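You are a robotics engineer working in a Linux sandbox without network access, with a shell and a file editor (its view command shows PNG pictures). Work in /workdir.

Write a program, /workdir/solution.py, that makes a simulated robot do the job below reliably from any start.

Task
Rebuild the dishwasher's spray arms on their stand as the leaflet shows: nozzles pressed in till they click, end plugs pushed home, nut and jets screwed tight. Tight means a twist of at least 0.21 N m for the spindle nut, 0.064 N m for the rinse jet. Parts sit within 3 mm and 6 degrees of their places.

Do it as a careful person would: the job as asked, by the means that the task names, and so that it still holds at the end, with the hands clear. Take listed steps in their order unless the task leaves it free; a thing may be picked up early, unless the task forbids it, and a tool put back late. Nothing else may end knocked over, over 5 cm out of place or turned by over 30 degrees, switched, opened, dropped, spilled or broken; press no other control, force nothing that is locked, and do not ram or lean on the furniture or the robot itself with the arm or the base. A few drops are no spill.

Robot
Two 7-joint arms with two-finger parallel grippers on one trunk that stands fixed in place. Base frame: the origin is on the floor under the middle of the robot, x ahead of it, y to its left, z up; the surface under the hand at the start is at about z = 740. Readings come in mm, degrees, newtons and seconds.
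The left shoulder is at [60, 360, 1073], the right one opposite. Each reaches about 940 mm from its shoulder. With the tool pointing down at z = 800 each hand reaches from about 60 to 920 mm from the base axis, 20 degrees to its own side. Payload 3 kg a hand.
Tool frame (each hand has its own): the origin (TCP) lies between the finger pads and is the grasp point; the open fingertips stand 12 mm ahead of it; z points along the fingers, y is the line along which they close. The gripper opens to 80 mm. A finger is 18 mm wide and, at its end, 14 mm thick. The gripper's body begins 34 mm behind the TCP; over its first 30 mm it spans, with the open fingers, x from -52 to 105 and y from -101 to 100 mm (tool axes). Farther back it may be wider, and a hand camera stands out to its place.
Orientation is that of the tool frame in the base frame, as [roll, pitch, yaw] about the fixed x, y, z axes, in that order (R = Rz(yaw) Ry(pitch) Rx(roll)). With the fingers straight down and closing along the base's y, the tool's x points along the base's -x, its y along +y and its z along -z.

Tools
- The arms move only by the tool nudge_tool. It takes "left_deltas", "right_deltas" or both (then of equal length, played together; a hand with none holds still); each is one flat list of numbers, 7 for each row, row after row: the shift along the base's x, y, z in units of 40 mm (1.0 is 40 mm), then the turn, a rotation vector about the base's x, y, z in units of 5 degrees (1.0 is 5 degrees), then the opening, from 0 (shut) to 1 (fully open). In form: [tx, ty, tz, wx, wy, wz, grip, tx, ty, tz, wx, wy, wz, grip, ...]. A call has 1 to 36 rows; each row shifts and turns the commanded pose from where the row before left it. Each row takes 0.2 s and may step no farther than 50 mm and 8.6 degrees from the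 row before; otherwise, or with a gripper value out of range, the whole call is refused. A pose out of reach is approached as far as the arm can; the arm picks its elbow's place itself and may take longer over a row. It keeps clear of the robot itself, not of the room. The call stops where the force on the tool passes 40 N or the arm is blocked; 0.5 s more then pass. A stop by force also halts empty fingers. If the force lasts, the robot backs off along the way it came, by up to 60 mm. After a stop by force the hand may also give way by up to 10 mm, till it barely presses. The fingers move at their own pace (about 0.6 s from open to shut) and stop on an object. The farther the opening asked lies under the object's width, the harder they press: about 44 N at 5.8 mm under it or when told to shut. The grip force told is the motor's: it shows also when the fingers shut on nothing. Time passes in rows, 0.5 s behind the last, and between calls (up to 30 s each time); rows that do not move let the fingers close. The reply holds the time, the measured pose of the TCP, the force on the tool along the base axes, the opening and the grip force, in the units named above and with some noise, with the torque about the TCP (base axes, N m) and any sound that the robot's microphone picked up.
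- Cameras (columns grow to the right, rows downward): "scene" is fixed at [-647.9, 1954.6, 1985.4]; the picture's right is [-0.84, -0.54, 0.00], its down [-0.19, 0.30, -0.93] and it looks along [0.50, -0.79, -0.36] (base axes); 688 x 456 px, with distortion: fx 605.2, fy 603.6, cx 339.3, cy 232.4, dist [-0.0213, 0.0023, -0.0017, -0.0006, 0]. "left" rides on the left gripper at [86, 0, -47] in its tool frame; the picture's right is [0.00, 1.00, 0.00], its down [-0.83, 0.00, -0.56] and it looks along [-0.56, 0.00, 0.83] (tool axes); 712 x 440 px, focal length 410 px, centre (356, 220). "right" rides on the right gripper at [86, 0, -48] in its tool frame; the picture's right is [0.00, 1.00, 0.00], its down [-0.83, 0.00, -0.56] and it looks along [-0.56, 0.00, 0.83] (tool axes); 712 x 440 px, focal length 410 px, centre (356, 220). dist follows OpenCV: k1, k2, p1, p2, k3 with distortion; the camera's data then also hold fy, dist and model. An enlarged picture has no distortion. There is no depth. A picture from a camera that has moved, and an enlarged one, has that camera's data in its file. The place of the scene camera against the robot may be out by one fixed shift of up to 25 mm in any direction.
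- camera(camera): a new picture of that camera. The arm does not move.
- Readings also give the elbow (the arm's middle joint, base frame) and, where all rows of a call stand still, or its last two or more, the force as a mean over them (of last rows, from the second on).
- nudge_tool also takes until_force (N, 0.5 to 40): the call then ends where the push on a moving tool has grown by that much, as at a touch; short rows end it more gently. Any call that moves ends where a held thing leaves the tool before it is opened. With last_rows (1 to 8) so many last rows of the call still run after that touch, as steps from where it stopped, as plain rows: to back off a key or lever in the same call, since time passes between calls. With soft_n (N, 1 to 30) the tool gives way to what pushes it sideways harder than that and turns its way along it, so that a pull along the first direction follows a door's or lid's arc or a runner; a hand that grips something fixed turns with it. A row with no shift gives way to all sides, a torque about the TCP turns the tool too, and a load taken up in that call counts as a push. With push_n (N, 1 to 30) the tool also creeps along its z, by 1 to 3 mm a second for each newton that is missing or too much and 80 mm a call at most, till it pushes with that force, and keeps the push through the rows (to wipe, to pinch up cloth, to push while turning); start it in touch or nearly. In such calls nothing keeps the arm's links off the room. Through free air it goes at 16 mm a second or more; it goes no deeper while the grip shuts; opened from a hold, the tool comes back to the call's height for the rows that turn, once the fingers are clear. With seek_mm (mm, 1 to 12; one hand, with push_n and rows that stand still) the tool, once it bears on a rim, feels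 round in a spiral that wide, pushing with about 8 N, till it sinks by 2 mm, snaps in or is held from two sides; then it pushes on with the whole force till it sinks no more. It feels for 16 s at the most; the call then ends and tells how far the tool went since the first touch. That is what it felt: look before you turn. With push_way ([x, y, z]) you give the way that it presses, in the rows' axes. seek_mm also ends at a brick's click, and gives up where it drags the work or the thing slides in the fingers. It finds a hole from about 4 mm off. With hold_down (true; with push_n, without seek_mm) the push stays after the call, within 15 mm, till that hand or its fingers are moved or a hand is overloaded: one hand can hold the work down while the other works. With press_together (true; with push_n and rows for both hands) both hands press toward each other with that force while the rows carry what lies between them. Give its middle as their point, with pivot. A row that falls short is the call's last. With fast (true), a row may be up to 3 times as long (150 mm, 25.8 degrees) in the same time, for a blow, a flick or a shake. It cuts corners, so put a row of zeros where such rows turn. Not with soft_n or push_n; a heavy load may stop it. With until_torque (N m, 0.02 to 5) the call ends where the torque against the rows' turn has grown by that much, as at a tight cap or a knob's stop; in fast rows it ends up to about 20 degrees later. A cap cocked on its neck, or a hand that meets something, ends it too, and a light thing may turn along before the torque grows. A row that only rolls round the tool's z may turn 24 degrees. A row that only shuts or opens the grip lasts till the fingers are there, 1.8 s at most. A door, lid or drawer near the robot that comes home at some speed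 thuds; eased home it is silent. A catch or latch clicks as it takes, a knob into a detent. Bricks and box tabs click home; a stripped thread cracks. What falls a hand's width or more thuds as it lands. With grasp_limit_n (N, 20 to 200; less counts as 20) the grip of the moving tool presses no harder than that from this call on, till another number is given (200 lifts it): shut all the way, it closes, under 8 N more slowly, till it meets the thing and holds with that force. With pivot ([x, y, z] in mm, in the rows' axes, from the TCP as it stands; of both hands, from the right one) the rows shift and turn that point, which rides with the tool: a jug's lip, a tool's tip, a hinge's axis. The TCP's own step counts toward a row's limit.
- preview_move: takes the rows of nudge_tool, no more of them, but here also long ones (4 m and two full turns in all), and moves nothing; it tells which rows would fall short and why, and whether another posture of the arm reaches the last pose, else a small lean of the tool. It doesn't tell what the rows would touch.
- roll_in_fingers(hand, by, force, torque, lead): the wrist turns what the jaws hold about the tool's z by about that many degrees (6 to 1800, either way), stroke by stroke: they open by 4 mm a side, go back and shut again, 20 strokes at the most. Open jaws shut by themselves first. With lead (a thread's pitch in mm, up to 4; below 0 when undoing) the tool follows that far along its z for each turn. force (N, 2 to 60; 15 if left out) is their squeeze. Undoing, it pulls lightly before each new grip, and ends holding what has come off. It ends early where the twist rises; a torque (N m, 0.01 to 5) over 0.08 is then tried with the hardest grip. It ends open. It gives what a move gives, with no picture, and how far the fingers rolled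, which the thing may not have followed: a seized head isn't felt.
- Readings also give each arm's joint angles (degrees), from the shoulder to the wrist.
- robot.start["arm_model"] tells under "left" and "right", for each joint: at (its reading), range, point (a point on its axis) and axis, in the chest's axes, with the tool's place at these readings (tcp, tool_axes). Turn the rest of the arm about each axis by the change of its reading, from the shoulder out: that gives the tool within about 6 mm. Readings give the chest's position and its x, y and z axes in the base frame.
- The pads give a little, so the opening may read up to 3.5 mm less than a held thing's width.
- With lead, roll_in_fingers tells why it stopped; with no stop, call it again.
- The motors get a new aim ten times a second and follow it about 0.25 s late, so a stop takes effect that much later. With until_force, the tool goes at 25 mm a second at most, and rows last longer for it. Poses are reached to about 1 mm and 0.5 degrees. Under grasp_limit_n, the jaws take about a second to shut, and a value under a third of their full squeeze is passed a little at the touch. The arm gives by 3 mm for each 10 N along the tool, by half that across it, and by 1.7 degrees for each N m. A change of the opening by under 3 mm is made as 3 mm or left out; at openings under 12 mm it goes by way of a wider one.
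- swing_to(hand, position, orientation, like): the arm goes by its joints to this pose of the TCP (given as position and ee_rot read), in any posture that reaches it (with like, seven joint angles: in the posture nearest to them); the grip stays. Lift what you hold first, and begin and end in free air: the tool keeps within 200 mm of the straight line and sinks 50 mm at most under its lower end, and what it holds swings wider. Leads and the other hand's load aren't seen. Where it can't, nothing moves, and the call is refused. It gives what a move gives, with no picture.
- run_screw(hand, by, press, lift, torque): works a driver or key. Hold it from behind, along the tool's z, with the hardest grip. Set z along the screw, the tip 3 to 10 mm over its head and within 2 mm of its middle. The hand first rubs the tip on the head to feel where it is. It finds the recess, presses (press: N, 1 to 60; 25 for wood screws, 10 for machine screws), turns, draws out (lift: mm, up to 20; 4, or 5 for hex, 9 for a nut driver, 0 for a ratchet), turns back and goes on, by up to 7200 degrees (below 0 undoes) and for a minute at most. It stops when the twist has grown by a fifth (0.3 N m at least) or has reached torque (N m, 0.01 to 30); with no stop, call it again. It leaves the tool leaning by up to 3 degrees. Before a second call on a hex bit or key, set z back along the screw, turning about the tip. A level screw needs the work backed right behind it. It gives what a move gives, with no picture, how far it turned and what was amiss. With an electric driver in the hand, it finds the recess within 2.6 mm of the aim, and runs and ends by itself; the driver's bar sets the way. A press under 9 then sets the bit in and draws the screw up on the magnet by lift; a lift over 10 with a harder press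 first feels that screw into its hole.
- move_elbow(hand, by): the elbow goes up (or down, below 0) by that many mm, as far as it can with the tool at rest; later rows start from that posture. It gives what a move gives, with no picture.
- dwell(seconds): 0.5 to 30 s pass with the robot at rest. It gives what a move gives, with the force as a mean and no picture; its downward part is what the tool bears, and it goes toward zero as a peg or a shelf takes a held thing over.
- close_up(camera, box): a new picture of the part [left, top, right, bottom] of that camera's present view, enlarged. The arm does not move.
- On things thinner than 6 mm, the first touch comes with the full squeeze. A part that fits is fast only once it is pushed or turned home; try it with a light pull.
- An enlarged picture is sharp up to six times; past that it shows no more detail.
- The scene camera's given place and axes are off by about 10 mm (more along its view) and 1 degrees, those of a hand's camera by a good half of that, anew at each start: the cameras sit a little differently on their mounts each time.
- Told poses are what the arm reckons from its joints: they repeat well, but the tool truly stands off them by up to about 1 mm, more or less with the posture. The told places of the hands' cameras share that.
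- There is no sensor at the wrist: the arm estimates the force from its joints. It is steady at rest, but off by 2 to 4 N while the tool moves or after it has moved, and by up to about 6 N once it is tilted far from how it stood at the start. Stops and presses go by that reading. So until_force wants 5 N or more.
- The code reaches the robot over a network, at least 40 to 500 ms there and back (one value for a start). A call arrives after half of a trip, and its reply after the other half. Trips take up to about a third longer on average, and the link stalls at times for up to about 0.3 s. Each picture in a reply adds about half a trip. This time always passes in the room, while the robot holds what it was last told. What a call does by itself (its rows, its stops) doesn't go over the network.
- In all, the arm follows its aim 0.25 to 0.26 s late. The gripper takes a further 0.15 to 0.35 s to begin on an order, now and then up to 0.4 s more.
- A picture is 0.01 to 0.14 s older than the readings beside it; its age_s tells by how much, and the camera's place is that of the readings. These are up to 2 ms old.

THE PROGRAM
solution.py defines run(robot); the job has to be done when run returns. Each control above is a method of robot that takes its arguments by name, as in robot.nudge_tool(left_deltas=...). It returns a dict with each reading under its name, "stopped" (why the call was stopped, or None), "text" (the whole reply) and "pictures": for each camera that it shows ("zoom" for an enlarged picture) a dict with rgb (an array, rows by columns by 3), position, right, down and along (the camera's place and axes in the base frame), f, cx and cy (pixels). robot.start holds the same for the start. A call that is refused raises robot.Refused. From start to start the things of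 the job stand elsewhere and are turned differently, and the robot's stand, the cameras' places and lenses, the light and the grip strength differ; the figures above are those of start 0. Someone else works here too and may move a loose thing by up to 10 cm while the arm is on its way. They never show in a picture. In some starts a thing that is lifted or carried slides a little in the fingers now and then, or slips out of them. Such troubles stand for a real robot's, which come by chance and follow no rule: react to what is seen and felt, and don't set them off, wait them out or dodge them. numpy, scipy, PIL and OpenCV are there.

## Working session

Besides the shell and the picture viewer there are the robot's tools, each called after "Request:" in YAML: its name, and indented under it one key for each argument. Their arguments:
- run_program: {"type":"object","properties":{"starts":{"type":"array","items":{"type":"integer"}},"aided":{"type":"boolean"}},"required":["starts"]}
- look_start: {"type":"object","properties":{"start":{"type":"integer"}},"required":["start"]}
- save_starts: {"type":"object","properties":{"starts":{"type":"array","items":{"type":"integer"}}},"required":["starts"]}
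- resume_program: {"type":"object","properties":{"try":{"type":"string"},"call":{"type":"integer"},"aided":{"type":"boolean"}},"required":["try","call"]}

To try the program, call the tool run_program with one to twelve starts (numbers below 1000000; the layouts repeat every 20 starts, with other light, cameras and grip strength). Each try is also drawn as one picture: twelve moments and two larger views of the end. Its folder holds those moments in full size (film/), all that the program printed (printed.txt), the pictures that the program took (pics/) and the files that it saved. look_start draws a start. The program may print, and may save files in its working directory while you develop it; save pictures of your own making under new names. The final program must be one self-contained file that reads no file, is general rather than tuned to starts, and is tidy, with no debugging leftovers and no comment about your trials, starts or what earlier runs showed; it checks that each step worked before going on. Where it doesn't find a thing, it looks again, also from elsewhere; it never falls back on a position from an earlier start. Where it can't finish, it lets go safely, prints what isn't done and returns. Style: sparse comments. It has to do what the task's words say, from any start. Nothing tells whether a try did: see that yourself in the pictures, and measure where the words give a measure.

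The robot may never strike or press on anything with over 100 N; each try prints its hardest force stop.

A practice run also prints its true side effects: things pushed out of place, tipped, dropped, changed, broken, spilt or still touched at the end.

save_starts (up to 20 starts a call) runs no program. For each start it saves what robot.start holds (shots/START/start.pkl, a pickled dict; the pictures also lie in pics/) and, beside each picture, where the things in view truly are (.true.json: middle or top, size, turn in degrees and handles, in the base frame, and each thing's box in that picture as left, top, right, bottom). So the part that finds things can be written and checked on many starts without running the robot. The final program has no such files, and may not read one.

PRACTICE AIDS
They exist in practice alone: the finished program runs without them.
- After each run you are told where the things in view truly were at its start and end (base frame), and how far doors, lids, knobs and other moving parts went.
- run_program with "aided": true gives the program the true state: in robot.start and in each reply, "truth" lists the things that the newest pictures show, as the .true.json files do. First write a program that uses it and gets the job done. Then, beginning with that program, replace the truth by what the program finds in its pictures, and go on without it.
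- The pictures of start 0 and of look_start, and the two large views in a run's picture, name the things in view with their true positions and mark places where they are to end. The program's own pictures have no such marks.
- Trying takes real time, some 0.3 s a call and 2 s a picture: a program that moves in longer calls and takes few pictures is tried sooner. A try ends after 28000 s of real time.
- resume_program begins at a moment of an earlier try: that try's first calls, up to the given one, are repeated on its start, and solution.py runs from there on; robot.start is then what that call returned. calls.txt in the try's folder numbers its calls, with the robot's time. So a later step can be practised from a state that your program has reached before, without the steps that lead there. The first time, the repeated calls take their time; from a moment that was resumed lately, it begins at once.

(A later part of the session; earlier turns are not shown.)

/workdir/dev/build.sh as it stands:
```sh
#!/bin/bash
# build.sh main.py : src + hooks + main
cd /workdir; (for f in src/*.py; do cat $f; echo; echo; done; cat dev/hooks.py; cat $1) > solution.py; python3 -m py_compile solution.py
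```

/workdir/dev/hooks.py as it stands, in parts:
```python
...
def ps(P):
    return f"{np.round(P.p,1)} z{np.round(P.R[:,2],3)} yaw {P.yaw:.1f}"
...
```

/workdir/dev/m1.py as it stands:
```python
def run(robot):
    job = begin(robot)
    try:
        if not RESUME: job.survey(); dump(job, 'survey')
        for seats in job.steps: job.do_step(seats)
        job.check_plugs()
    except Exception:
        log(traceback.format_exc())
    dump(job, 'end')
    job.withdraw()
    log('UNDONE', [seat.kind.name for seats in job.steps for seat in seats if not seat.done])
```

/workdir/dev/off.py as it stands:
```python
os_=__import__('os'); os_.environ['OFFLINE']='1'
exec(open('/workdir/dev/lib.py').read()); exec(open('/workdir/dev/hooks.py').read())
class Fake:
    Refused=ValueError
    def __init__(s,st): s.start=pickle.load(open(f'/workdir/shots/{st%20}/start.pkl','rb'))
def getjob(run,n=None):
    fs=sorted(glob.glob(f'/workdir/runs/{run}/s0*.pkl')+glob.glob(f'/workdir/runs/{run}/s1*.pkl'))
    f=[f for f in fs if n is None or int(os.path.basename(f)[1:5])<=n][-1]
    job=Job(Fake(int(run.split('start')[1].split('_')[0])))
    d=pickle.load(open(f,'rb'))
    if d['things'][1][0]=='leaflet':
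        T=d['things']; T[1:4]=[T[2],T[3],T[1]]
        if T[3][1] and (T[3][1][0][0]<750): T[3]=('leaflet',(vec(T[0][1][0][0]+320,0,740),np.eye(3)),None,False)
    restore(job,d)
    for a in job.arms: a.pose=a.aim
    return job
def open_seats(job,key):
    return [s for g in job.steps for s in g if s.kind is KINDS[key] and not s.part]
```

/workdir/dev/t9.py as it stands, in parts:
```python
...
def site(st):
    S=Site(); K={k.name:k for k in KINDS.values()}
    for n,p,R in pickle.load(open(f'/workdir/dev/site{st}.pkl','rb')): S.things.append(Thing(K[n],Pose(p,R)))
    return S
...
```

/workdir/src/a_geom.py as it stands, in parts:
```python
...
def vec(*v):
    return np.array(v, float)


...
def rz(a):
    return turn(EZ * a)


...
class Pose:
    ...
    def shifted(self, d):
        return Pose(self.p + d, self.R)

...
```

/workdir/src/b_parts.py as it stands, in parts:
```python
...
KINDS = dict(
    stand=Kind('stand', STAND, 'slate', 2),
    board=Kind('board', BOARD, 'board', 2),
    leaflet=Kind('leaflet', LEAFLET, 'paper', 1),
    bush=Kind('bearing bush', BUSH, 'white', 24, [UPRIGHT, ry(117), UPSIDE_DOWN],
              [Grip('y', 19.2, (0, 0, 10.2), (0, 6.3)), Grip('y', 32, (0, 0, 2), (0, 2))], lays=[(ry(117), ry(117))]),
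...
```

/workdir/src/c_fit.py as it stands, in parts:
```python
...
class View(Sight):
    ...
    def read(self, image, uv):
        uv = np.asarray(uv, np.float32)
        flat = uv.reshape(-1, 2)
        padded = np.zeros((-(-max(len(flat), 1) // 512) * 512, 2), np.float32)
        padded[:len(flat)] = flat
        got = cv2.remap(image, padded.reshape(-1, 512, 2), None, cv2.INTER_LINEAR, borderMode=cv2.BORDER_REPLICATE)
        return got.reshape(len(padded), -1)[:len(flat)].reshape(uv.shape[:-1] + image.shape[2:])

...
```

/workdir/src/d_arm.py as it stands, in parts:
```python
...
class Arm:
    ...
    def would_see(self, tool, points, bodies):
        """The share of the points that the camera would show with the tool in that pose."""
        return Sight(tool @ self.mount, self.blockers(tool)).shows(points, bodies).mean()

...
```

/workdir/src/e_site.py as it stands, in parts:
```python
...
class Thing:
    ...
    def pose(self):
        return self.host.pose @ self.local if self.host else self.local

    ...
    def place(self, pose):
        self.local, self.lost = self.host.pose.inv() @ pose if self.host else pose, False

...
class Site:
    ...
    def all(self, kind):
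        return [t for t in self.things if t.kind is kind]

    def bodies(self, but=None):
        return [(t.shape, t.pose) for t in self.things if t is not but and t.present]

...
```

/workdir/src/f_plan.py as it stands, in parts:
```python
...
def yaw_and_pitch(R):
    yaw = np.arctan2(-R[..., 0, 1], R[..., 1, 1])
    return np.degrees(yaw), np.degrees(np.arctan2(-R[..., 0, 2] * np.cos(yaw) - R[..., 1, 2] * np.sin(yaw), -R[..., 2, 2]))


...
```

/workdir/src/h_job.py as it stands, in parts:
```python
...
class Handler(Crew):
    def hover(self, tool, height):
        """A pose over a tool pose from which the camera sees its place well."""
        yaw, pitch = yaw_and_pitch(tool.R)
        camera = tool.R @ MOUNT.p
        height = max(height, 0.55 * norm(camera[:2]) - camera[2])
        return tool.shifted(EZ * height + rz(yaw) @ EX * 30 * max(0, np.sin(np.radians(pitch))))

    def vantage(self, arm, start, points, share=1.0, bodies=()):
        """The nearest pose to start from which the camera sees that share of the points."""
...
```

```bash
cd /workdir; cat > /tmp/d1.py <<'EOF'
exec(open('/workdir/dev/off.py').read())
def show(job,thing,seats):
    t0=time.time()
    try:
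        plan=job.planner.plan(thing,seats)
        tool=plan.start@plan.grasp
        arm=plan.arm; arm.opening=min(plan.width+30,80)
        over=job.vantage(arm,job.hover(tool,45),thing.pose(thing.kind.core),0.8,job.site.bodies(but=thing))
        print(thing.name,ps(thing.pose),plan.arm.side,round(plan.cost,1),'final' if plan.seat else 'RELAY',np.round(yaw_and_pitch(tool.R)),plan.goal.p,np.round(yaw_and_pitch((plan.goal@plan.grasp).R)),plan.width,plan.gap,'over',over.p-tool.p,arm.would_see(over,thing.pose(thing.kind.core),job.site.bodies(but=thing)),round(time.time()-t0,1))
        return plan
    except Trouble as e: print(e)
job=getjob('026_start16',150)
t=[t for t in job.site.things if t.lost][0]
rest=t.kind.rests[1]
for yaw in (135,-45):
    p=Pose((0,0,740),rz(yaw))@rest; p=p.shifted((vec(286,284,0)-p(t.shape.middle))*(1,1,0))
    t.place(p); show(job,t,open_seats(job,'blue'))
job=getjob('026_start11',770)
t=job.site.all(KINDS['nut'])[0]
for yaw in (0,60,120,200):
  for rest in t.kind.rests[1:]:
    t.host=None; t.place(Pose((565,130,740),rz(yaw))@rest); plan=show(job,t,open_seats(job,'nut'))
    if plan and not plan.seat: t.place(plan.lands); plan=show(job,t,open_seats(job,'nut'))
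    if plan and not plan.seat: t.place(plan.lands); plan=show(job,t,open_seats(job,'nut'))
    print()
EOF
python3 /tmp/d1.py
```

```text
blue nozzle [288.5 281.5 748.5] z[-0.71  0.71  0.  ] yaw 135.0 right 6.9 final [135.  37.] [527.08   9.29 791.46] [-119.  -52.] 17.0 7.0 over [-12.91  12.91  45.  ] 1.0 2.9
blue nozzle [283.5 286.5 748.5] z[ 0.71 -0.71  0.  ] yaw -45.0 right 8.5 RELAY [135.   8.] [455.  130.  748.5] [-150.    8.] 17.0 3.0 over [-2.77  2.77 45.  ] 1.0 7.0
spindle nut [565.  130.  755.7] z[1. 0. 0.] yaw 0.0 left 9.9 final [-0. 37.] [576.69 -26.85 835.85] [-121.  -52.] 31.4 7.0 over [18.26  0.   45.  ] 1.0 1.0

spindle nut [565.  130.  755.7] z[ 0. -0. -1.] yaw 0.0 right 23.5 RELAY [120.  45.] [620.   275.   775.61] [ 90. -45.] 31.4 7.0 over [-10.61  18.37  45.  ] 1.0 7.1
spindle nut [620.  275.  775.6] z[0. 1. 0.] yaw 90.0 left 9.2 final [90. 45.] [576.69 -26.85 835.85] [-136.  -45.] 31.4 7.0 over [ 0.   21.21 45.  ] 1.0 0.9

spindle nut [565.  130.  755.7] z[0.5  0.87 0.  ] yaw 60.0 left 9.1 final [60. 45.] [576.69 -26.85 835.85] [-136.  -45.] 31.4 7.0 over [10.61 18.37 45.  ] 1.0 0.9

spindle nut [565.  130.  755.7] z[ 0. -0. -1.] yaw 60.0 right 23.5 RELAY [120.  45.] [620.   275.   775.61] [ 90. -45.] 31.4 7.0 over [-10.61  18.37  45.  ] 1.0 3.9
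spindle nut [620.  275.  775.6] z[0. 1. 0.] yaw 90.0 left 9.2 final [90. 45.] [576.69 -26.85 835.85] [-136.  -45.] 31.4 7.0 over [ 0.   21.21 45.  ] 1.0 0.8

spindle nut [565.  130.  755.7] z[-0.5   0.87  0.  ] yaw 120.0 right 9.7 final [120.  45.] [576.69 -26.85 835.85] [149. -45.] 31.4 7.0 over [-10.61  18.37  45.  ] 1.0 0.7

spindle nut [565.  130.  755.7] z[ 0.  0. -1.] yaw 120.0 right 23.5 RELAY [120.  45.] [620.   275.   775.61] [ 90. -45.] 31.4 7.0 over [-10.61  18.37  45.  ] 1.0 3.9
spindle nut [620.  275.  775.6] z[0. 1. 0.] yaw 90.0 left 9.2 final [90. 45.] [576.69 -26.85 835.85] [-136.  -45.] 31.4 7.0 over [ 0.   21.21 45.  ] 1.0 0.8

spindle nut [565.  130.  755.7] z[-0.94 -0.34  0.  ] yaw -160.0 left 16.6 RELAY [20.  0.] [575.   280.   775.61] [-150.    0.] 31.4 7.0 over [ 0.  0. 45.] 1.0 6.6
spindle nut [575.  280.  775.6] z[0.87 0.5  0.  ] yaw 30.0 left 8.9 final [30. 45.] [576.69 -26.85 835.85] [-136.  -45.] 31.4 7.0 over [18.37 10.61 45.  ] 1.0 0.9

spindle nut [565.  130.  755.7] z[-0.  0. -1.] yaw -160.0 right 24.0 RELAY [125.  45.] [620.   275.   775.61] [ 90. -45.] 31.4 7.0 over [-12.17  17.38  45.  ] 1.0 3.9
spindle nut [620.  275.  775.6] z[0. 1. 0.] yaw 90.0 left 9.2 final [90. 45.] [576.69 -26.85 835.85] [-136.  -45.] 31.4 7.0 over [ 0.   21.21 45.  ] 1.0 0.9
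```

```bash
cd /workdir; dev/build.sh dev/m1.py
```

```text
(no output)
```

Request:
run_program:
  starts: [20,21,22,3,24,5,6,27,30,16,18,19]
  aided: true

```text
start 20: the program ran to its end; ended at 1629 s after 746 calls; force stops 0; side effects: none; picture: runs/027_start20/film.png
truly, at the start (base frame, mm): spray arm stand middle [547.0, -85.0, 793.0], turned -95.0 degrees; bearing bush middle [470.0, -304.0, 769.0], turned -97.0 degrees; steel wash arm middle [595.0, 325.0, 774.0], turned 0.0 degrees; square coupling middle [467.0, -371.0, 775.0], turned -97.0 degrees; steel rinse arm middle [569.0, -449.0, 768.0], turned -97.0 degrees; thrust ring middle [534.0, -312.0, 764.0], turned -97.0 degrees; arm end plug middle [655.0, 211.0, 775.0], turned -94.0 degrees; arm end plug middle [723.0, 211.0, 775.0], turned -94.0 degrees; spindle nut middle [617.0, -381.0, 768.0], turned -97.0 degrees; blue wash nozzle middle [426.0, 216.0, 748.0], turned 171.0 degrees; blue wash nozzle middle [500.0, 119.0, 749.0], turned -54.0 degrees; blue wash nozzle middle [540.0, 195.0, 763.0], turned -90.0 degrees; blue wash nozzle middle [595.0, 195.0, 763.0], turned -90.0 degrees; red wash nozzle middle [485.0, 195.0, 763.0], turned -90.0 degrees; red wash nozzle middle [661.0, 383.0, 748.0], turned 127.0 degrees; rinse jet middle [703.0, -331.0, 765.0], turned -97.0 degrees
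truly, at the end (base frame, mm): spray arm stand middle [547.0, -85.0, 793.0], turned -95.0 degrees; bearing bush middle [547.0, -85.0, 779.0], turned -118.0 degrees; steel wash arm middle [547.0, -85.0, 788.0], turned -96.0 degrees; steel rinse arm middle [547.0, -85.0, 820.0], turned -96.0 degrees; thrust ring middle [546.0, -84.0, 832.0], turned -88.0 degrees; arm end plug middle [562.0, 59.0, 782.0], turned 83.0 degrees; arm end plug middle [533.0, -229.0, 782.0], turned -95.0 degrees; spindle nut middle [547.0, -85.0, 844.0], turned -122.0 degrees; blue wash nozzle middle [539.0, -167.0, 796.0], turned -4.0 degrees; blue wash nozzle middle [542.0, -133.0, 796.0], turned 28.0 degrees; blue wash nozzle middle [555.0, -4.0, 795.0], turned -96.0 degrees; blue wash nozzle middle [552.0, -37.0, 795.0], turned -156.0 degrees; red wash nozzle middle [536.0, -201.0, 795.0], turned -111.0 degrees; red wash nozzle middle [558.0, 30.0, 796.0], turned 102.0 degrees; rinse jet middle [639.0, -94.0, 829.0], turned -126.0 degrees; rinse jet middle [456.0, -75.0, 829.0], turned -62.0 degrees

start 21: the program ran to its end; ended at 1478 s after 698 calls; force stops 0; side effects: none; picture: runs/027_start21/film.png
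truly, at the start (base frame, mm): spray arm stand middle [583.0, -46.0, 793.0], turned -38.0 degrees; bearing bush middle [472.0, -246.0, 769.0], turned -99.0 degrees; steel wash arm middle [564.0, 352.0, 774.0], turned 17.0 degrees; square coupling middle [467.0, -313.0, 775.0], turned -99.0 degrees; steel rinse arm middle [566.0, -395.0, 768.0], turned -99.0 degrees; thrust ring middle [536.0, -256.0, 764.0], turned -99.0 degrees; arm end plug middle [655.0, 261.0, 775.0], turned -76.0 degrees; arm end plug middle [720.0, 281.0, 775.0], turned -76.0 degrees; spindle nut middle [616.0, -329.0, 768.0], turned -99.0 degrees; blue wash nozzle middle [456.0, 144.0, 748.0], turned -80.0 degrees; blue wash nozzle middle [532.0, 268.0, 763.0], turned -73.0 degrees; blue wash nozzle middle [550.0, 211.0, 763.0], turned -73.0 degrees; blue wash nozzle middle [423.0, 238.0, 748.0], turned -11.0 degrees; red wash nozzle middle [498.0, 195.0, 763.0], turned -73.0 degrees; red wash nozzle middle [585.0, 285.0, 763.0], turned -73.0 degrees; rinse jet middle [704.0, -282.0, 765.0], turned -99.0 degrees
truly, at the end (base frame, mm): spray arm stand middle [582.0, -46.0, 793.0], turned -39.0 degrees; steel wash arm middle [583.0, -46.0, 788.0], turned -39.0 degrees; square coupling middle [583.0, -46.0, 807.0], turned -39.0 degrees; steel rinse arm middle [582.0, -46.0, 820.0], turned -39.0 degrees; arm end plug middle [470.0, 45.0, 782.0], turned 141.0 degrees; arm end plug middle [696.0, -136.0, 782.0], turned -39.0 degrees; spindle nut middle [582.0, -46.0, 844.0], turned -110.0 degrees; blue wash nozzle middle [647.0, -97.0, 795.0], turned -76.0 degrees; blue wash nozzle middle [620.0, -76.0, 795.0], turned -97.0 degrees; blue wash nozzle middle [545.0, -16.0, 795.0], turned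 -68.0 degrees; blue wash nozzle middle [519.0, 6.0, 795.0], turned 66.0 degrees; red wash nozzle middle [673.0, -118.0, 795.0], turned -68.0 degrees; red wash nozzle middle [492.0, 27.0, 795.0], turned -67.0 degrees; rinse jet middle [524.0, -118.0, 829.0], turned -129.0 degrees; rinse jet middle [641.0, 25.0, 829.0], turned -127.0 degrees

start 22: the program ran to its end; ended at 1073 s after 593 calls; force stops 0; side effects: none; picture: runs/027_start22/film.png
truly, at the start (base frame, mm): spray arm stand middle [674.0, -88.0, 793.0], turned 174.0 degrees; bearing bush middle [506.0, -348.0, 769.0], turned -73.0 degrees; steel wash arm middle [682.0, 374.0, 774.0], turned -5.0 degrees; square coupling middle [530.0, -411.0, 775.0], turned -73.0 degrees; steel rinse arm middle [655.0, -442.0, 768.0], turned -73.0 degrees; thrust ring middle [568.0, -329.0, 764.0], turned -73.0 degrees; arm end plug middle [731.0, 255.0, 775.0], turned -99.0 degrees; arm end plug middle [799.0, 249.0, 775.0], turned -99.0 degrees; spindle nut middle [671.0, -360.0, 768.0], turned -73.0 degrees; blue wash nozzle middle [473.0, 195.0, 748.0], turned -34.0 degrees; blue wash nozzle middle [500.0, 165.0, 748.0], turned 176.0 degrees; blue wash nozzle middle [561.0, 255.0, 763.0], turned 164.0 degrees; blue wash nozzle middle [670.0, 245.0, 763.0], turned -95.0 degrees; red wash nozzle middle [547.0, 122.0, 748.0], turned -167.0 degrees; red wash nozzle middle [676.0, 304.0, 763.0], turned -95.0 degrees; rinse jet middle [730.0, -279.0, 765.0], turned -73.0 degrees
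truly, at the end (base frame, mm): spray arm stand middle [674.0, -88.0, 793.0], turned 174.0 degrees; steel wash arm middle [673.0, -88.0, 788.0], turned -6.0 degrees; square coupling middle [530.0, -411.0, 775.0], turned -73.0 degrees; steel rinse arm middle [655.0, -442.0, 768.0], turned -73.0 degrees; thrust ring middle [568.0, -329.0, 764.0], turned -73.0 degrees; arm end plug middle [731.0, 255.0, 775.0], turned 143.0 degrees; arm end plug middle [799.0, 249.0, 775.0], turned 143.0 degrees; spindle nut middle [671.0, -360.0, 768.0], turned -73.0 degrees; blue wash nozzle middle [591.0, -80.0, 796.0], turned 68.0 degrees; blue wash nozzle middle [625.0, -83.0, 795.0], turned 129.0 degrees; blue wash nozzle middle [754.0, -96.0, 795.0], turned 99.0 degrees; red wash nozzle middle [557.0, -76.0, 795.0], turned 8.0 degrees; red wash nozzle middle [676.0, 304.0, 763.0], turned -95.0 degrees; rinse jet middle [730.0, -279.0, 765.0], turned -73.0 degrees; rinse jet middle [748.0, -337.0, 765.0], turned -73.0 degrees

start 3: the program ran to its end; ended at 1465 s after 704 calls; force stops 0; side effects: none; picture: runs/027_start3/film.png
truly, at the start (base frame, mm): spray arm stand middle [484.0, 77.0, 793.0], turned 81.0 degrees; bearing bush middle [418.0, -165.0, 769.0], turned -99.0 degrees; steel wash arm middle [530.0, 418.0, 774.0], turned 1.0 degrees; square coupling middle [412.0, -232.0, 775.0], turned -99.0 degrees; steel rinse arm middle [510.0, -315.0, 768.0], turned -99.0 degrees; thrust ring middle [482.0, -176.0, 764.0], turned -99.0 degrees; arm end plug middle [591.0, 305.0, 775.0], turned -93.0 degrees; arm end plug middle [659.0, 306.0, 775.0], turned -93.0 degrees; spindle nut middle [562.0, -250.0, 768.0], turned -99.0 degrees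; blue wash nozzle middle [421.0, 347.0, 763.0], turned -89.0 degrees; blue wash nozzle middle [518.0, 477.0, 748.0], turned -22.0 degrees; blue wash nozzle middle [476.0, 288.0, 763.0], turned -89.0 degrees; blue wash nozzle middle [531.0, 288.0, 763.0], turned -89.0 degrees; red wash nozzle middle [421.0, 287.0, 763.0], turned -89.0 degrees; red wash nozzle middle [362.0, 345.0, 748.0], turned -132.0 degrees; rinse jet middle [650.0, -204.0, 765.0], turned -99.0 degrees
truly, at the end (base frame, mm): spray arm stand middle [484.0, 77.0, 793.0], turned 81.0 degrees; steel wash arm middle [484.0, 77.0, 788.0], turned -99.0 degrees; steel rinse arm middle [485.0, 76.0, 820.0], turned -99.0 degrees; arm end plug middle [506.0, 220.0, 782.0], turned 82.0 degrees; arm end plug middle [463.0, -66.0, 782.0], turned -98.0 degrees

start 24: the program ran to its end; ended at 1542 s after 766 calls; force stops 0; side effects: none; picture: runs/027_start24/film.png
truly, at the start (base frame, mm): spray arm stand middle [635.0, 44.0, 793.0], turned 10.0 degrees; bearing bush middle [487.0, -214.0, 769.0], turned -99.0 degrees; steel wash arm middle [583.0, 375.0, 774.0], turned 0.0 degrees; square coupling middle [482.0, -281.0, 775.0], turned -99.0 degrees; steel rinse arm middle [581.0, -363.0, 768.0], turned -99.0 degrees; thrust ring middle [552.0, -224.0, 764.0], turned -99.0 degrees; arm end plug middle [643.0, 261.0, 775.0], turned -93.0 degrees; arm end plug middle [711.0, 262.0, 775.0], turned -93.0 degrees; spindle nut middle [631.0, -297.0, 768.0], turned -99.0 degrees; blue wash nozzle middle [473.0, 305.0, 763.0], turned -90.0 degrees; blue wash nozzle middle [499.0, 168.0, 748.0], turned -43.0 degrees; blue wash nozzle middle [528.0, 245.0, 763.0], turned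 -90.0 degrees; blue wash nozzle middle [543.0, 424.0, 748.0], turned 59.0 degrees; red wash nozzle middle [414.0, 234.0, 748.0], turned -142.0 degrees; red wash nozzle middle [583.0, 305.0, 763.0], turned -90.0 degrees; rinse jet middle [720.0, -250.0, 765.0], turned -99.0 degrees
truly, at the end (base frame, mm): spray arm stand middle [634.0, 44.0, 793.0], turned 10.0 degrees; steel wash arm middle [634.0, 44.0, 788.0], turned 10.0 degrees; steel rinse arm middle [634.0, 44.0, 820.0], turned 10.0 degrees; arm end plug middle [777.0, 70.0, 782.0], turned 11.0 degrees; arm end plug middle [491.0, 19.0, 782.0], turned -170.0 degrees; spindle nut middle [634.0, 44.0, 844.0], turned -123.0 degrees; blue wash nozzle middle [554.0, 30.0, 795.0], turned -80.0 degrees; blue wash nozzle middle [587.0, 36.0, 796.0], turned 175.0 degrees; blue wash nozzle middle [715.0, 59.0, 795.0], turned 85.0 degrees; red wash nozzle middle [520.0, 24.0, 795.0], turned 20.0 degrees; red wash nozzle middle [748.0, 65.0, 795.0], turned -95.0 degrees; rinse jet middle [650.0, -47.0, 829.0], turned -80.0 degrees; rinse jet middle [619.0, 135.0, 829.0], turned -76.0 degrees

start 5: the program ran to its end; ended at 751 s after 372 calls; force stops 0; side effects: none; picture: runs/027_start5/film.png
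truly, at the start (base frame, mm): spray arm stand middle [685.0, -92.0, 793.0], turned -111.0 degrees; bearing bush middle [541.0, -321.0, 769.0], turned -99.0 degrees; steel wash arm middle [656.0, 302.0, 774.0], turned -3.0 degrees; square coupling middle [535.0, -388.0, 775.0], turned -99.0 degrees; steel rinse arm middle [634.0, -470.0, 768.0], turned -99.0 degrees; thrust ring middle [605.0, -331.0, 764.0], turned -99.0 degrees; arm end plug middle [711.0, 186.0, 775.0], turned -96.0 degrees; arm end plug middle [779.0, 183.0, 775.0], turned -96.0 degrees; spindle nut middle [685.0, -404.0, 768.0], turned -99.0 degrees; blue wash nozzle middle [543.0, 238.0, 763.0], turned -93.0 degrees; blue wash nozzle middle [598.0, 235.0, 763.0], turned -93.0 degrees; blue wash nozzle middle [505.0, 110.0, 748.0], turned 146.0 degrees; blue wash nozzle middle [650.0, 173.0, 763.0], turned -93.0 degrees; red wash nozzle middle [475.0, 227.0, 748.0], turned 75.0 degrees; red wash nozzle middle [620.0, 376.0, 748.0], turned 27.0 degrees; rinse jet middle [773.0, -358.0, 765.0], turned -99.0 degrees
truly, at the end (base frame, mm): spray arm stand middle [685.0, -92.0, 793.0], turned -111.0 degrees; steel wash arm middle [685.0, -92.0, 788.0], turned -112.0 degrees; square coupling middle [535.0, -388.0, 775.0], turned -99.0 degrees; steel rinse arm middle [634.0, -470.0, 768.0], turned -99.0 degrees; thrust ring middle [605.0, -331.0, 764.0], turned -99.0 degrees; arm end plug middle [711.0, 186.0, 775.0], turned -104.0 degrees; arm end plug middle [779.0, 183.0, 775.0], turned -104.0 degrees; spindle nut middle [685.0, -404.0, 768.0], turned -99.0 degrees; blue wash nozzle middle [543.0, 238.0, 763.0], turned -93.0 degrees; blue wash nozzle middle [598.0, 235.0, 763.0], turned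 -93.0 degrees; blue wash nozzle middle [530.0, -3.0, 748.0], turned 151.0 degrees; blue wash nozzle middle [650.0, 173.0, 763.0], turned -93.0 degrees; red wash nozzle middle [475.0, 227.0, 748.0], turned 75.0 degrees; red wash nozzle middle [620.0, 376.0, 748.0], turned 27.0 degrees; rinse jet middle [773.0, -358.0, 765.0], turned -99.0 degrees; rinse jet middle [764.0, -417.0, 765.0], turned -99.0 degrees

start 6: the program ran to its end; ended at 1601 s after 670 calls; force stops 0; side effects: none; picture: runs/027_start6/film.png
truly, at the start (base frame, mm): spray arm stand middle [595.0, -25.0, 793.0], turned 9.0 degrees; bearing bush middle [460.0, -265.0, 769.0], turned -84.0 degrees; steel wash arm middle [577.0, 450.0, 774.0], turned -3.0 degrees; square coupling middle [472.0, -331.0, 775.0], turned -84.0 degrees; steel rinse arm middle [588.0, -386.0, 768.0], turned -84.0 degrees; thrust ring middle [525.0, -259.0, 764.0], turned -84.0 degrees; arm end plug middle [631.0, 333.0, 775.0], turned -96.0 degrees; arm end plug middle [699.0, 330.0, 775.0], turned -96.0 degrees; spindle nut middle [621.0, -309.0, 768.0], turned -84.0 degrees; blue wash nozzle middle [464.0, 386.0, 763.0], turned -93.0 degrees; blue wash nozzle middle [519.0, 383.0, 763.0], turned -93.0 degrees; blue wash nozzle middle [516.0, 323.0, 763.0], turned -93.0 degrees; blue wash nozzle middle [571.0, 320.0, 763.0], turned -93.0 degrees; red wash nozzle middle [461.0, 326.0, 763.0], turned -93.0 degrees; red wash nozzle middle [402.0, 362.0, 748.0], turned 37.0 degrees; rinse jet middle [694.0, -241.0, 765.0], turned -84.0 degrees
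truly, at the end (base frame, mm): spray arm stand middle [595.0, -26.0, 793.0], turned 9.0 degrees; steel wash arm middle [595.0, -26.0, 788.0], turned 8.0 degrees; square coupling middle [595.0, -26.0, 807.0], turned -82.0 degrees; steel rinse arm middle [595.0, -25.0, 820.0], turned 8.0 degrees; thrust ring middle [595.0, -26.0, 832.0], turned -89.0 degrees; arm end plug middle [739.0, -5.0, 782.0], turned 9.0 degrees; arm end plug middle [452.0, -47.0, 782.0], turned -171.0 degrees; spindle nut middle [595.0, -26.0, 844.0], turned -112.0 degrees; blue wash nozzle middle [643.0, -19.0, 795.0], turned -111.0 degrees; blue wash nozzle middle [676.0, -14.0, 795.0], turned -98.0 degrees; blue wash nozzle middle [548.0, -33.0, 795.0], turned 127.0 degrees; blue wash nozzle middle [514.0, -38.0, 795.0], turned -98.0 degrees; red wash nozzle middle [710.0, -9.0, 795.0], turned -113.0 degrees; red wash nozzle middle [480.0, -43.0, 795.0], turned -36.0 degrees; rinse jet middle [607.0, -116.0, 829.0], turned -79.0 degrees; rinse jet middle [583.0, 66.0, 829.0], turned -79.0 degrees

start 27: the program ran to its end; ended at 901 s after 470 calls; force stops 0; side effects: none; picture: runs/027_start27/film.png
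truly, at the start (base frame, mm): spray arm stand middle [582.0, -94.0, 793.0], turned -13.0 degrees; bearing bush middle [498.0, -260.0, 769.0], turned -88.0 degrees; steel wash arm middle [595.0, 375.0, 774.0], turned 0.0 degrees; square coupling middle [506.0, -327.0, 775.0], turned -88.0 degrees; steel rinse arm middle [618.0, -389.0, 768.0], turned -88.0 degrees; thrust ring middle [563.0, -258.0, 764.0], turned -88.0 degrees; arm end plug middle [655.0, 261.0, 775.0], turned -94.0 degrees; arm end plug middle [723.0, 261.0, 775.0], turned -94.0 degrees; spindle nut middle [655.0, -315.0, 768.0], turned -88.0 degrees; blue wash nozzle middle [425.0, 312.0, 748.0], turned -60.0 degrees; blue wash nozzle middle [600.0, 172.0, 748.0], turned 50.0 degrees; blue wash nozzle middle [540.0, 245.0, 763.0], turned -90.0 degrees; blue wash nozzle middle [595.0, 245.0, 763.0], turned -90.0 degrees; red wash nozzle middle [500.0, 176.0, 748.0], turned -70.0 degrees; red wash nozzle middle [595.0, 305.0, 763.0], turned -90.0 degrees; rinse jet middle [733.0, -252.0, 765.0], turned -88.0 degrees
truly, at the end (base frame, mm): spray arm stand middle [582.0, -94.0, 793.0], turned -13.0 degrees; steel wash arm middle [583.0, -95.0, 788.0], turned -13.0 degrees; square coupling middle [506.0, -327.0, 775.0], turned -88.0 degrees; steel rinse arm middle [618.0, -389.0, 768.0], turned -88.0 degrees; thrust ring middle [563.0, -258.0, 764.0], turned -88.0 degrees; arm end plug middle [442.0, -62.0, 782.0], turned 167.0 degrees; arm end plug middle [723.0, 261.0, 775.0], turned 143.0 degrees; spindle nut middle [655.0, -315.0, 768.0], turned -88.0 degrees; blue wash nozzle middle [536.0, -84.0, 795.0], turned 2.0 degrees; blue wash nozzle middle [503.0, -76.0, 797.0], turned -101.0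 degrees; blue wash nozzle middle [630.0, -105.0, 796.0], turned -87.0 degrees; blue wash nozzle middle [663.0, -113.0, 796.0], turned -88.0 degrees; red wash nozzle middle [470.0, -69.0, 795.0], turned 34.0 degrees; red wash nozzle middle [696.0, -121.0, 796.0], turned 17.0 degrees; rinse jet middle [733.0, -252.0, 765.0], turned -88.0 degrees; rinse jet middle [735.0, -312.0, 765.0], turned -88.0 degrees

start 30: the program ran to its end; ended at 1159 s after 514 calls; force stops 0; side effects: none; picture: runs/027_start30/film.png
truly, at the start (base frame, mm): spray arm stand middle [550.0, 97.0, 793.0], turned 52.0 degrees; bearing bush middle [469.0, -130.0, 769.0], turned -100.0 degrees; steel wash arm middle [592.0, 517.0, 774.0], turned -6.0 degrees; square coupling middle [462.0, -197.0, 775.0], turned -100.0 degrees; steel rinse arm middle [560.0, -280.0, 768.0], turned -100.0 degrees; thrust ring middle [533.0, -141.0, 764.0], turned -100.0 degrees; arm end plug middle [641.0, 398.0, 775.0], turned -100.0 degrees; arm end plug middle [708.0, 391.0, 775.0], turned -100.0 degrees; spindle nut middle [611.0, -215.0, 768.0], turned -100.0 degrees; blue wash nozzle middle [460.0, 317.0, 748.0], turned 128.0 degrees; blue wash nozzle middle [442.0, 273.0, 748.0], turned -167.0 degrees; blue wash nozzle middle [525.0, 394.0, 763.0], turned -96.0 degrees; blue wash nozzle middle [600.0, 319.0, 750.0], turned -177.0 degrees; red wash nozzle middle [499.0, 578.0, 748.0], turned 30.0 degrees; red wash nozzle middle [585.0, 448.0, 763.0], turned -96.0 degrees; rinse jet middle [700.0, -169.0, 765.0], turned -100.0 degrees
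truly, at the end (base frame, mm): spray arm stand middle [550.0, 97.0, 793.0], turned 52.0 degrees; bearing bush middle [551.0, 97.0, 779.0], turned -101.0 degrees; steel wash arm middle [551.0, 98.0, 788.0], turned 52.0 degrees; square coupling middle [462.0, -197.0, 775.0], turned -100.0 degrees; steel rinse arm middle [560.0, -280.0, 768.0], turned -100.0 degrees; thrust ring middle [533.0, -141.0, 764.0], turned -100.0 degrees; arm end plug middle [644.0, 399.0, 775.0], turned 144.0 degrees; arm end plug middle [712.0, 392.0, 775.0], turned 144.0 degrees; spindle nut middle [611.0, -215.0, 768.0], turned -100.0 degrees; blue wash nozzle middle [726.0, 56.0, 749.0], turned 152.0 degrees; blue wash nozzle middle [501.0, 33.0, 796.0], turned -37.0 degrees; blue wash nozzle middle [602.0, 162.0, 795.0], turned -109.0 degrees; blue wash nozzle middle [581.0, 136.0, 795.0], turned -26.0 degrees; red wash nozzle middle [499.0, 578.0, 748.0], turned 30.0 degrees; red wash nozzle middle [590.0, 449.0, 763.0], turned -96.0 degrees; rinse jet middle [700.0, -169.0, 765.0], turned -100.0 degrees

start 16: the program ran to its end; ended at 1768 s after 808 calls; force stops 1, the hardest at 46 N; side effects: none; picture: runs/027_start16/film.png
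truly, at the start (base frame, mm): spray arm stand middle [446.0, -14.0, 793.0], turned 15.0 degrees; bearing bush middle [341.0, -288.0, 769.0], turned -88.0 degrees; steel wash arm middle [482.0, 413.0, 774.0], turned -5.0 degrees; square coupling middle [348.0, -355.0, 775.0], turned -88.0 degrees; steel rinse arm middle [460.0, -418.0, 768.0], turned -88.0 degrees; thrust ring middle [406.0, -286.0, 764.0], turned -88.0 degrees; arm end plug middle [531.0, 294.0, 775.0], turned -98.0 degrees; arm end plug middle [599.0, 288.0, 775.0], turned -98.0 degrees; spindle nut middle [498.0, -344.0, 768.0], turned -88.0 degrees; blue wash nozzle middle [366.0, 353.0, 763.0], turned -95.0 degrees; blue wash nozzle middle [286.0, 284.0, 748.0], turned 135.0 degrees; blue wash nozzle middle [380.0, 186.0, 748.0], turned 41.0 degrees; blue wash nozzle middle [488.0, 211.0, 748.0], turned -127.0 degrees; red wash nozzle middle [361.0, 293.0, 763.0], turned -95.0 degrees; red wash nozzle middle [475.0, 343.0, 763.0], turned -95.0 degrees; rinse jet middle [576.0, -282.0, 765.0], turned -88.0 degrees
truly, at the end (base frame, mm): spray arm stand middle [446.0, -14.0, 793.0], turned 15.0 degrees; steel wash arm middle [447.0, -14.0, 788.0], turned 15.0 degrees; square coupling middle [446.0, -14.0, 807.0], turned -75.0 degrees; steel rinse arm middle [446.0, -13.0, 820.0], turned 15.0 degrees; thrust ring middle [447.0, -14.0, 832.0], turned -86.0 degrees; arm end plug middle [586.0, 24.0, 782.0], turned 14.0 degrees; arm end plug middle [307.0, -52.0, 782.0], turned -164.0 degrees; spindle nut middle [446.0, -14.0, 844.0], turned -98.0 degrees; blue wash nozzle middle [400.0, -26.0, 795.0], turned 146.0 degrees; blue wash nozzle middle [368.0, -35.0, 795.0], turned -87.0 degrees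; blue wash nozzle middle [493.0, -1.0, 796.0], turned -29.0 degrees; blue wash nozzle middle [526.0, 7.0, 795.0], turned 49.0 degrees; red wash nozzle middle [559.0, 16.0, 795.0], turned -110.0 degrees; red wash nozzle middle [335.0, -44.0, 795.0], turned -97.0 degrees; rinse jet middle [423.0, 76.0, 829.0], turned -72.0 degrees; rinse jet middle [470.0, -102.0, 829.0], turned -71.0 degrees

start 18: the program ran to its end; ended at 1519 s after 742 calls; force stops 0; side effects: none; picture: runs/027_start18/film.png
truly, at the start (base frame, mm): spray arm stand middle [552.0, -31.0, 793.0], turned -107.0 degrees; bearing bush middle [423.0, -362.0, 769.0], turned -83.0 degrees; steel wash arm middle [564.0, 357.0, 774.0], turned -13.0 degrees; square coupling middle [436.0, -428.0, 775.0], turned -83.0 degrees; steel rinse arm middle [554.0, -480.0, 768.0], turned -83.0 degrees; thrust ring middle [487.0, -354.0, 764.0], turned -83.0 degrees; arm end plug middle [597.0, 232.0, 775.0], turned -106.0 degrees; arm end plug middle [663.0, 217.0, 775.0], turned -106.0 degrees; spindle nut middle [584.0, -402.0, 768.0], turned -83.0 degrees; blue wash nozzle middle [441.0, 313.0, 763.0], turned -103.0 degrees; blue wash nozzle middle [495.0, 301.0, 763.0], turned -103.0 degrees; blue wash nozzle middle [481.0, 242.0, 763.0], turned -103.0 degrees; blue wash nozzle middle [535.0, 230.0, 763.0], turned -103.0 degrees; red wash nozzle middle [379.0, 304.0, 748.0], turned 2.0 degrees; red wash nozzle middle [548.0, 289.0, 763.0], turned -103.0 degrees; rinse jet middle [656.0, -332.0, 765.0], turned -83.0 degrees
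truly, at the end (base frame, mm): spray arm stand middle [556.0, -14.0, 793.0], turned -108.0 degrees; steel wash arm middle [556.0, -13.0, 788.0], turned -107.0 degrees; square coupling middle [556.0, -13.0, 807.0], turned -17.0 degrees; steel rinse arm middle [557.0, -13.0, 820.0], turned -107.0 degrees; thrust ring middle [556.0, -13.0, 832.0], turned -85.0 degrees; arm end plug middle [513.0, -151.0, 782.0], turned -108.0 degrees; arm end plug middle [601.0, 127.0, 782.0], turned 72.0 degrees; spindle nut middle [556.0, -14.0, 844.0], turned -76.0 degrees; blue wash nozzle middle [532.0, -91.0, 795.0], turned -121.0 degrees; blue wash nozzle middle [571.0, 33.0, 795.0], turned -107.0 degrees; blue wash nozzle middle [581.0, 65.0, 795.0], turned -107.0 degrees; blue wash nozzle middle [542.0, -59.0, 795.0], turned 164.0 degrees; red wash nozzle middle [591.0, 98.0, 795.0], turned -120.0 degrees; red wash nozzle middle [522.0, -124.0, 795.0], turned -106.0 degrees; rinse jet middle [644.0, -41.0, 829.0], turned -134.0 degrees; rinse jet middle [469.0, 14.0, 829.0], turned -78.0 degrees

start 19: the program ran to its end; ended at 739 s after 356 calls; force stops 0; side effects: none; picture: runs/027_start19/film.png
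truly, at the start (base frame, mm): spray arm stand middle [487.0, -52.0, 793.0], turned 17.0 degrees; bearing bush middle [402.0, -374.0, 769.0], turned -100.0 degrees; steel wash arm middle [495.0, 275.0, 774.0], turned 0.0 degrees; square coupling middle [395.0, -441.0, 775.0], turned -100.0 degrees; steel rinse arm middle [492.0, -525.0, 768.0], turned -100.0 degrees; thrust ring middle [466.0, -385.0, 764.0], turned -100.0 degrees; arm end plug middle [555.0, 161.0, 775.0], turned -94.0 degrees; arm end plug middle [623.0, 161.0, 775.0], turned -94.0 degrees; spindle nut middle [544.0, -460.0, 768.0], turned -100.0 degrees; blue wash nozzle middle [328.0, 140.0, 748.0], turned 145.0 degrees; blue wash nozzle middle [523.0, 327.0, 748.0], turned -110.0 degrees; blue wash nozzle middle [482.0, 54.0, 748.0], turned 76.0 degrees; blue wash nozzle middle [495.0, 145.0, 763.0], turned -90.0 degrees; red wash nozzle middle [338.0, 77.0, 748.0], turned -58.0 degrees; red wash nozzle middle [428.0, 318.0, 748.0], turned 91.0 degrees; rinse jet middle [633.0, -415.0, 765.0], turned -100.0 degrees
truly, at the end (base frame, mm): spray arm stand middle [430.0, -75.0, 793.0], turned 18.0 degrees; bearing bush middle [430.0, -76.0, 779.0], turned -152.0 degrees; steel wash arm middle [431.0, -76.0, 788.0], turned 18.0 degrees; steel rinse arm middle [492.0, -525.0, 768.0], turned -100.0 degrees; arm end plug middle [556.0, 161.0, 775.0], turned 164.0 degrees; spindle nut middle [544.0, -460.0, 768.0], turned -100.0 degrees; blue wash nozzle middle [385.0, -90.0, 795.0], turned -118.0 degrees; blue wash nozzle middle [352.0, -101.0, 795.0], turned -118.0 degrees; red wash nozzle middle [338.0, 77.0, 748.0], turned -58.0 degrees; red wash nozzle middle [428.0, 318.0, 748.0],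 turned 90.0 degrees; rinse jet middle [623.0, -474.0, 765.0], turned -100.0 degrees; grey nozzle board middle [497.0, 200.0, 750.0], turned -90.0 degrees; grey draining board middle [506.0, -448.0, 750.0], turned -100.0 degrees
The left hand could not be cleared: the left arm did not get through (out of reach)
```

```bash
cd /workdir; for s in 20 21 22 3 24 5 6 27 30 16 18 19; do echo "== $s"; grep -a "TROUBLE\|UNDONE\|Trouble:\|Error" runs/027_start$s/log.txt | cut -c1-200; done; dev/ev 027_start{20,21,22,3,24,5,6,27,30,16,18,19}
```

```text
== 20
[153 327s] TROUBLE found no way to take the blue nozzle
[213 420s] TROUBLE found no way to take the blue nozzle
[236 471s] TROUBLE the fingers did not close on the blue nozzle
[746 1629s] UNDONE []
== 21
[698 1478s] UNDONE []
== 22
[174 310s] TROUBLE the blue nozzle is not in its place
[306 562s] TROUBLE the blue nozzle is not in its place
[353 654s] TROUBLE the left arm did not get through (out of reach)
[524 921s] TROUBLE the red nozzle is out of reach
[546 921s] TROUBLE found no way to take the red nozzle
[554 978s] TROUBLE found no way to take the red nozzle
[563 1000s] TROUBLE found no way to take the red nozzle
[572 1021s] TROUBLE found no way to take the red nozzle
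[581 1042s] TROUBLE found no way to take the red nozzle
[590 1062s] TROUBLE found no way to take the red nozzle
<run_path>.Trouble: found no way to take the red nozzle
[593 1073s] UNDONE ['red nozzle', 'end plug', 'end plug', 'square coupling', 'rinse arm', 'thrust ring', 'spindle nut', 'rinse jet', 'rinse jet']
== 3
[704 1465s] UNDONE []
== 24
[197 362s] TROUBLE the left arm did not get through (stopped in row 12 (left hand): the held thing left the tool; the commanded pose is now the measured one)
[766 1542s] UNDONE []
== 5
[148 313s] TROUBLE the grasp on the blue nozzle leaves no room at its place
[175 364s] TROUBLE the grasp on the blue nozzle leaves no room at its place
[203 418s] TROUBLE the grasp on the blue nozzle leaves no room at its place
[228 465s] TROUBLE the grasp on the blue nozzle leaves no room at its place
[253 514s] TROUBLE the grasp on the blue nozzle leaves no room at its place
[279 564s] TROUBLE the grasp on the blue nozzle leaves no room at its place
[305 614s] TROUBLE the grasp on the blue nozzle leaves no room at its place
[333 666s] TROUBLE the grasp on the blue nozzle leaves no room at its place
[361 719s] TROUBLE the grasp on the blue nozzle leaves no room at its place
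<run_path>.Trouble: the grasp on the blue nozzle leaves no room at its place
[372 751s] UNDONE ['blue nozzle', 'blue nozzle', 'blue nozzle', 'blue nozzle', 'red nozzle', 'red nozzle', 'end plug', 'end plug', 'square coupling', 'rinse arm', 'thrust ring', 'spindle nut', 'rinse 
== 6
[670 1601s] UNDONE []
== 27
[177 349s] TROUBLE the right arm did not get through (stopped in row 14 (right hand): the held thing left the tool; the commanded pose is now the measured one)
[326 634s] TROUBLE the red nozzle did not go on
[397 746s] TROUBLE found no way to take the end plug
[451 841s] TROUBLE found no way to take the end plug
[455 853s] TROUBLE found no way to take the end plug
[458 862s] TROUBLE found no way to take the end plug
[461 870s] TROUBLE found no way to take the end plug
[464 879s] TROUBLE found no way to take the end plug
[467 888s] TROUBLE found no way to take the end plug
<run_path>.Trouble: found no way to take the end plug
[470 901s] UNDONE ['end plug', 'square coupling', 'rinse arm', 'thrust ring', 'spindle nut', 'rinse jet', 'rinse jet']
== 30
[164 377s] TROUBLE the blue nozzle did not go on
[205 485s] TROUBLE the blue nozzle did not go on
[247 594s] TROUBLE the blue nozzle did not go on
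[288 703s] TROUBLE the blue nozzle did not go on
[307 744s] TROUBLE the left arm did not get through (stopped in row 7 (left hand): the held thing left the tool; the commanded pose is now the measured one)
[440 974s] TROUBLE the blue nozzle is not in its place
[505 1106s] TROUBLE found no way to take the blue nozzle
[507 1122s] TROUBLE found no way to take the blue nozzle
[511 1140s] TROUBLE found no way to take the blue nozzle
<run_path>.Trouble: found no way to take the blue nozzle
[514 1159s] UNDONE ['blue nozzle', 'red nozzle', 'red nozzle', 'end plug', 'end plug', 'square coupling', 'rinse arm', 'thrust ring', 'spindle nut', 'rinse jet', 'rinse jet']
== 16
[228 461s] TROUBLE the right arm did not get through (stopped in row 12 (right hand): the force on the tool passed its limit at 46 N (the readings are from after the stop); the commanded pose is now t
[808 1768s] UNDONE []
== 18
[450 791s] TROUBLE the end plug did not go home
[742 1519s] UNDONE []
== 19
[58 147s] TROUBLE the right arm did not get through (stopped in row 5 (right hand): the held thing left the tool; the commanded pose is now the measured one)
[335 702s] TROUBLE the left arm did not get through (out of reach)
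[338 710s] TROUBLE the left arm did not get through (out of reach)
[341 718s] TROUBLE the left arm did not get through (out of reach)
[344 726s] TROUBLE the left arm did not get through (out of reach)
[347 729s] TROUBLE the left arm did not get through (out of reach)
[350 732s] TROUBLE the left arm did not get through (out of reach)
[353 736s] TROUBLE the left arm did not get through (out of reach)
<run_path>.Trouble: the left arm did not get through (out of reach)
[356 739s] UNDONE ['red nozzle', 'red nozzle', 'end plug', 'end plug', 'square coupling', 'rinse arm', 'thrust ring', 'spindle nut', 'rinse jet', 'rinse jet']
== 027_start20
  [147 314s] found blue nozzle [501.9 125.2 748.5] z[ 0.08 -1.    0.  ] yaw -85.3 0.69
  [153 327s] found blue nozzle [500.1 119.3 754. ] z[ 0. -0. -1.] yaw 0.0 0.71
  [217 434s] found blue nozzle [495.7 119.4 748.5] z[ 1.   -0.04  0.  ] yaw -2.6 0.65
  [223 450s] found blue nozzle [502.1 125.3 748.5] z[ 0.08 -1.    0.  ] yaw -85.6 0.7
  [241 483s] found blue nozzle [501.4 119.4 748.5] z[1.   0.06 0.  ] yaw 3.5 0.69
== 027_start21
== 027_start22
  [310 570s] found blue nozzle [ 642.8 -188.   748.5] z[0.46 0.89 0.  ] yaw 62.8 0.54
  [394 726s] found blue nozzle [ 701.8 -214.5  748.5] z[0.67 0.74 0.  ] yaw 48.2 0.58
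  [548 965s] found red nozzle [675.3 311.2 768.5] z[-0.14 -0.99  0.  ] yaw -97.9 0.6
  [554 978s] found red nozzle [674.9 304.  760. ] z[0. 0. 1.] yaw 0.0 0.72
  [557 987s] found red nozzle [675.  311.2 768.5] z[-0.11 -0.99  0.  ] yaw -96.3 0.63
  [563 1000s] found red nozzle [674.9 304.1 760. ] z[0. 0. 1.] yaw 0.0 0.72
  [566 1008s] found red nozzle [675.4 311.2 768.5] z[-0.16 -0.99  0.  ] yaw -99.3 0.63
  [572 1021s] found red nozzle [674.9 304.2 760. ] z[0. 0. 1.] yaw 0.0 0.71
  [575 1029s] found red nozzle [675.2 311.4 768.5] z[-0.14 -0.99  0.  ] yaw -97.9 0.65
  [581 1042s] found red nozzle [674.9 304.2 760. ] z[0. 0. 1.] yaw 0.0 0.71
  [584 1050s] found red nozzle [675.1 311.2 768.5] z[-0.13 -0.99  0.  ] yaw -97.4 0.63
  [590 1062s] found red nozzle [675. 304. 760.] z[0. 0. 1.] yaw 0.0 0.71
== 027_start3
  [380 665s] found end plug [590.9 304.9 759.9] z[0. 0. 1.] yaw 90.1 0.82
== 027_start24
  [197 362s] . nudge_tool {'left_deltas': 36} [688.5, 319.4, 908.0] [-148.8, -33.4, -171.5] w0.0 g24.8 q[-2, 43, -6, 81, 36, 90, 0] head pan, tilt: [1.2, 47.6] heard: thud stopped in row 12 (left hand): the held thing left the tool; the comman
  [263 454s] found blue nozzle [731.7 439.4 748.5] z[-0.06 -1.    0.  ] yaw -93.5 0.58
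== 027_start5
== 027_start6
== 027_start27
  [177 349s] . nudge_tool {'right_deltas': 20} [587.6, 73.0, 878.0] [174.3, -0.9, 8.5] w0.0 g17.2 q[9, 45, 39, 91, -38, 59, -127] head pan, tilt: [2.0, 47.8] heard: thud stopped in row 14 (right hand): the held thing left the tool; the command
  [237 444s] found blue nozzle [492.3  -6.4 748.5] z[ 0.96 -0.26  0.  ] yaw -15.2 0.62
  [312 591s] found stand [581.6 -94.7 740. ] z[0. 0. 1.] yaw 167.0 0.69
  [319 613s] found stand [582.  -94.8 740. ] z[0. 0. 1.] yaw 167.1 0.7
  [326 634s] found stand [581.8 -94.7 740. ] z[0. 0. 1.] yaw 167.1 0.69
  [455 853s] found end plug [723.3 260.8 760. ] z[0. 0. 1.] yaw 88.6 0.76
  [458 862s] found end plug [723.2 260.8 760. ] z[0. 0. 1.] yaw 88.8 0.75
  [461 870s] found end plug [723.2 260.9 760. ] z[0. 0. 1.] yaw 89.0 0.76
  [464 879s] found end plug [723.2 260.9 760. ] z[0. 0. 1.] yaw 88.5 0.74
  [467 888s] found end plug [723.1 260.8 760. ] z[0. 0. 1.] yaw 88.0 0.75
== 027_start30
  [150 329s] found stand [549.4  97.5 740. ] z[0. 0. 1.] yaw 52.0 0.74
  [150 329s] found blue nozzle [599.4 319.  754. ] z[ 0. -0. -1.] yaw 0.0 0.65
  [157 355s] found stand [549.3  97.7 740. ] z[0. 0. 1.] yaw 52.0 0.74
  [164 377s] found stand [548.7  97.8 740. ] z[0. 0. 1.] yaw 52.0 0.75
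  [191 441s] found stand [549.7  97.6 740. ] z[0. 0. 1.] yaw 52.0 0.76
  [198 463s] found stand [549.6  97.5 740. ] z[0. 0. 1.] yaw 52.0 0.75
  [205 485s] found stand [549.6  97.5 740. ] z[0. 0. 1.] yaw 52.0 0.73
  [233 549s] found stand [549.6  97.5 740. ] z[0. 0. 1.] yaw 52.0 0.75
  [240 571s] found stand [549.2  97.4 740. ] z[0. 0. 1.] yaw 52.0 0.72
  [247 594s] found stand [549.3  97.7 740. ] z[0. 0. 1.] yaw 52.0 0.75
  [274 658s] found stand [549.5  97.3 740. ] z[0. 0. 1.] yaw 52.0 0.73
  [281 680s] found stand [549.6  97.5 740. ] z[0. 0. 1.] yaw 52.0 0.73
  [288 703s] found stand [549.5  97.6 740. ] z[0. 0. 1.] yaw 52.0 0.74
  [307 744s] . nudge_tool {'left_deltas': 36} [701.7, 14.7, 927.6] [-178.6, -36.8, -121.6] w0.0 g21.9 q[0, 49, 30, 76, 16, 66, 73] head pan, tilt: [12.2, 49.6] stopped in row 7 (left hand): the held thing left the tool; the commanded pose is n
  [444 982s] found blue nozzle [726.3  60.  748.5] z[-0.35 -0.94  0.  ] yaw -110.7 0.63
  [472 1039s] found blue nozzle [513.3 308.7 748.5] z[ 0.15 -0.99  0.  ] yaw -81.3 0.71
  [511 1140s] found blue nozzle [726.8  59.1 748.5] z[-0.51 -0.86  0.  ] yaw -120.4 0.71
== 027_start16
  [228 461s] . nudge_tool {'right_deltas': 14} [319.5, 264.2, 772.2] [-180.0, 0.2, -178.3] w15.5 g23.1 q[62, 47, 6, 95, -8, 38, 70] head pan, tilt: [2.6, 53.4] stops so far: 1, the hardest at 46 N stopped in row 12 (right hand): the force on t
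== 027_start18
  [321 563s] found end plug [654.4 273.8 759.9] z[0. 0. 1.] yaw 77.4 0.77
== 027_start19
  [58 147s] . nudge_tool {'right_deltas': 16} [505.0, -65.6, 935.4] [176.2, -13.8, -177.3] w0.0 g28.3 q[14, 14, 18, 121, 7, 56, 24] head pan, tilt: [-8.4, 52.9] heard: thud stopped in row 5 (right hand): the held thing left the tool; the comm
  [62 151s] found stand [430.3 -74.4 740. ] z[0. 0. 1.] yaw 17.9 0.75
  [62 151s] found bearing bush [426.7  11.5 740. ] z[0. 0. 1.] yaw 0.0 0.63
```

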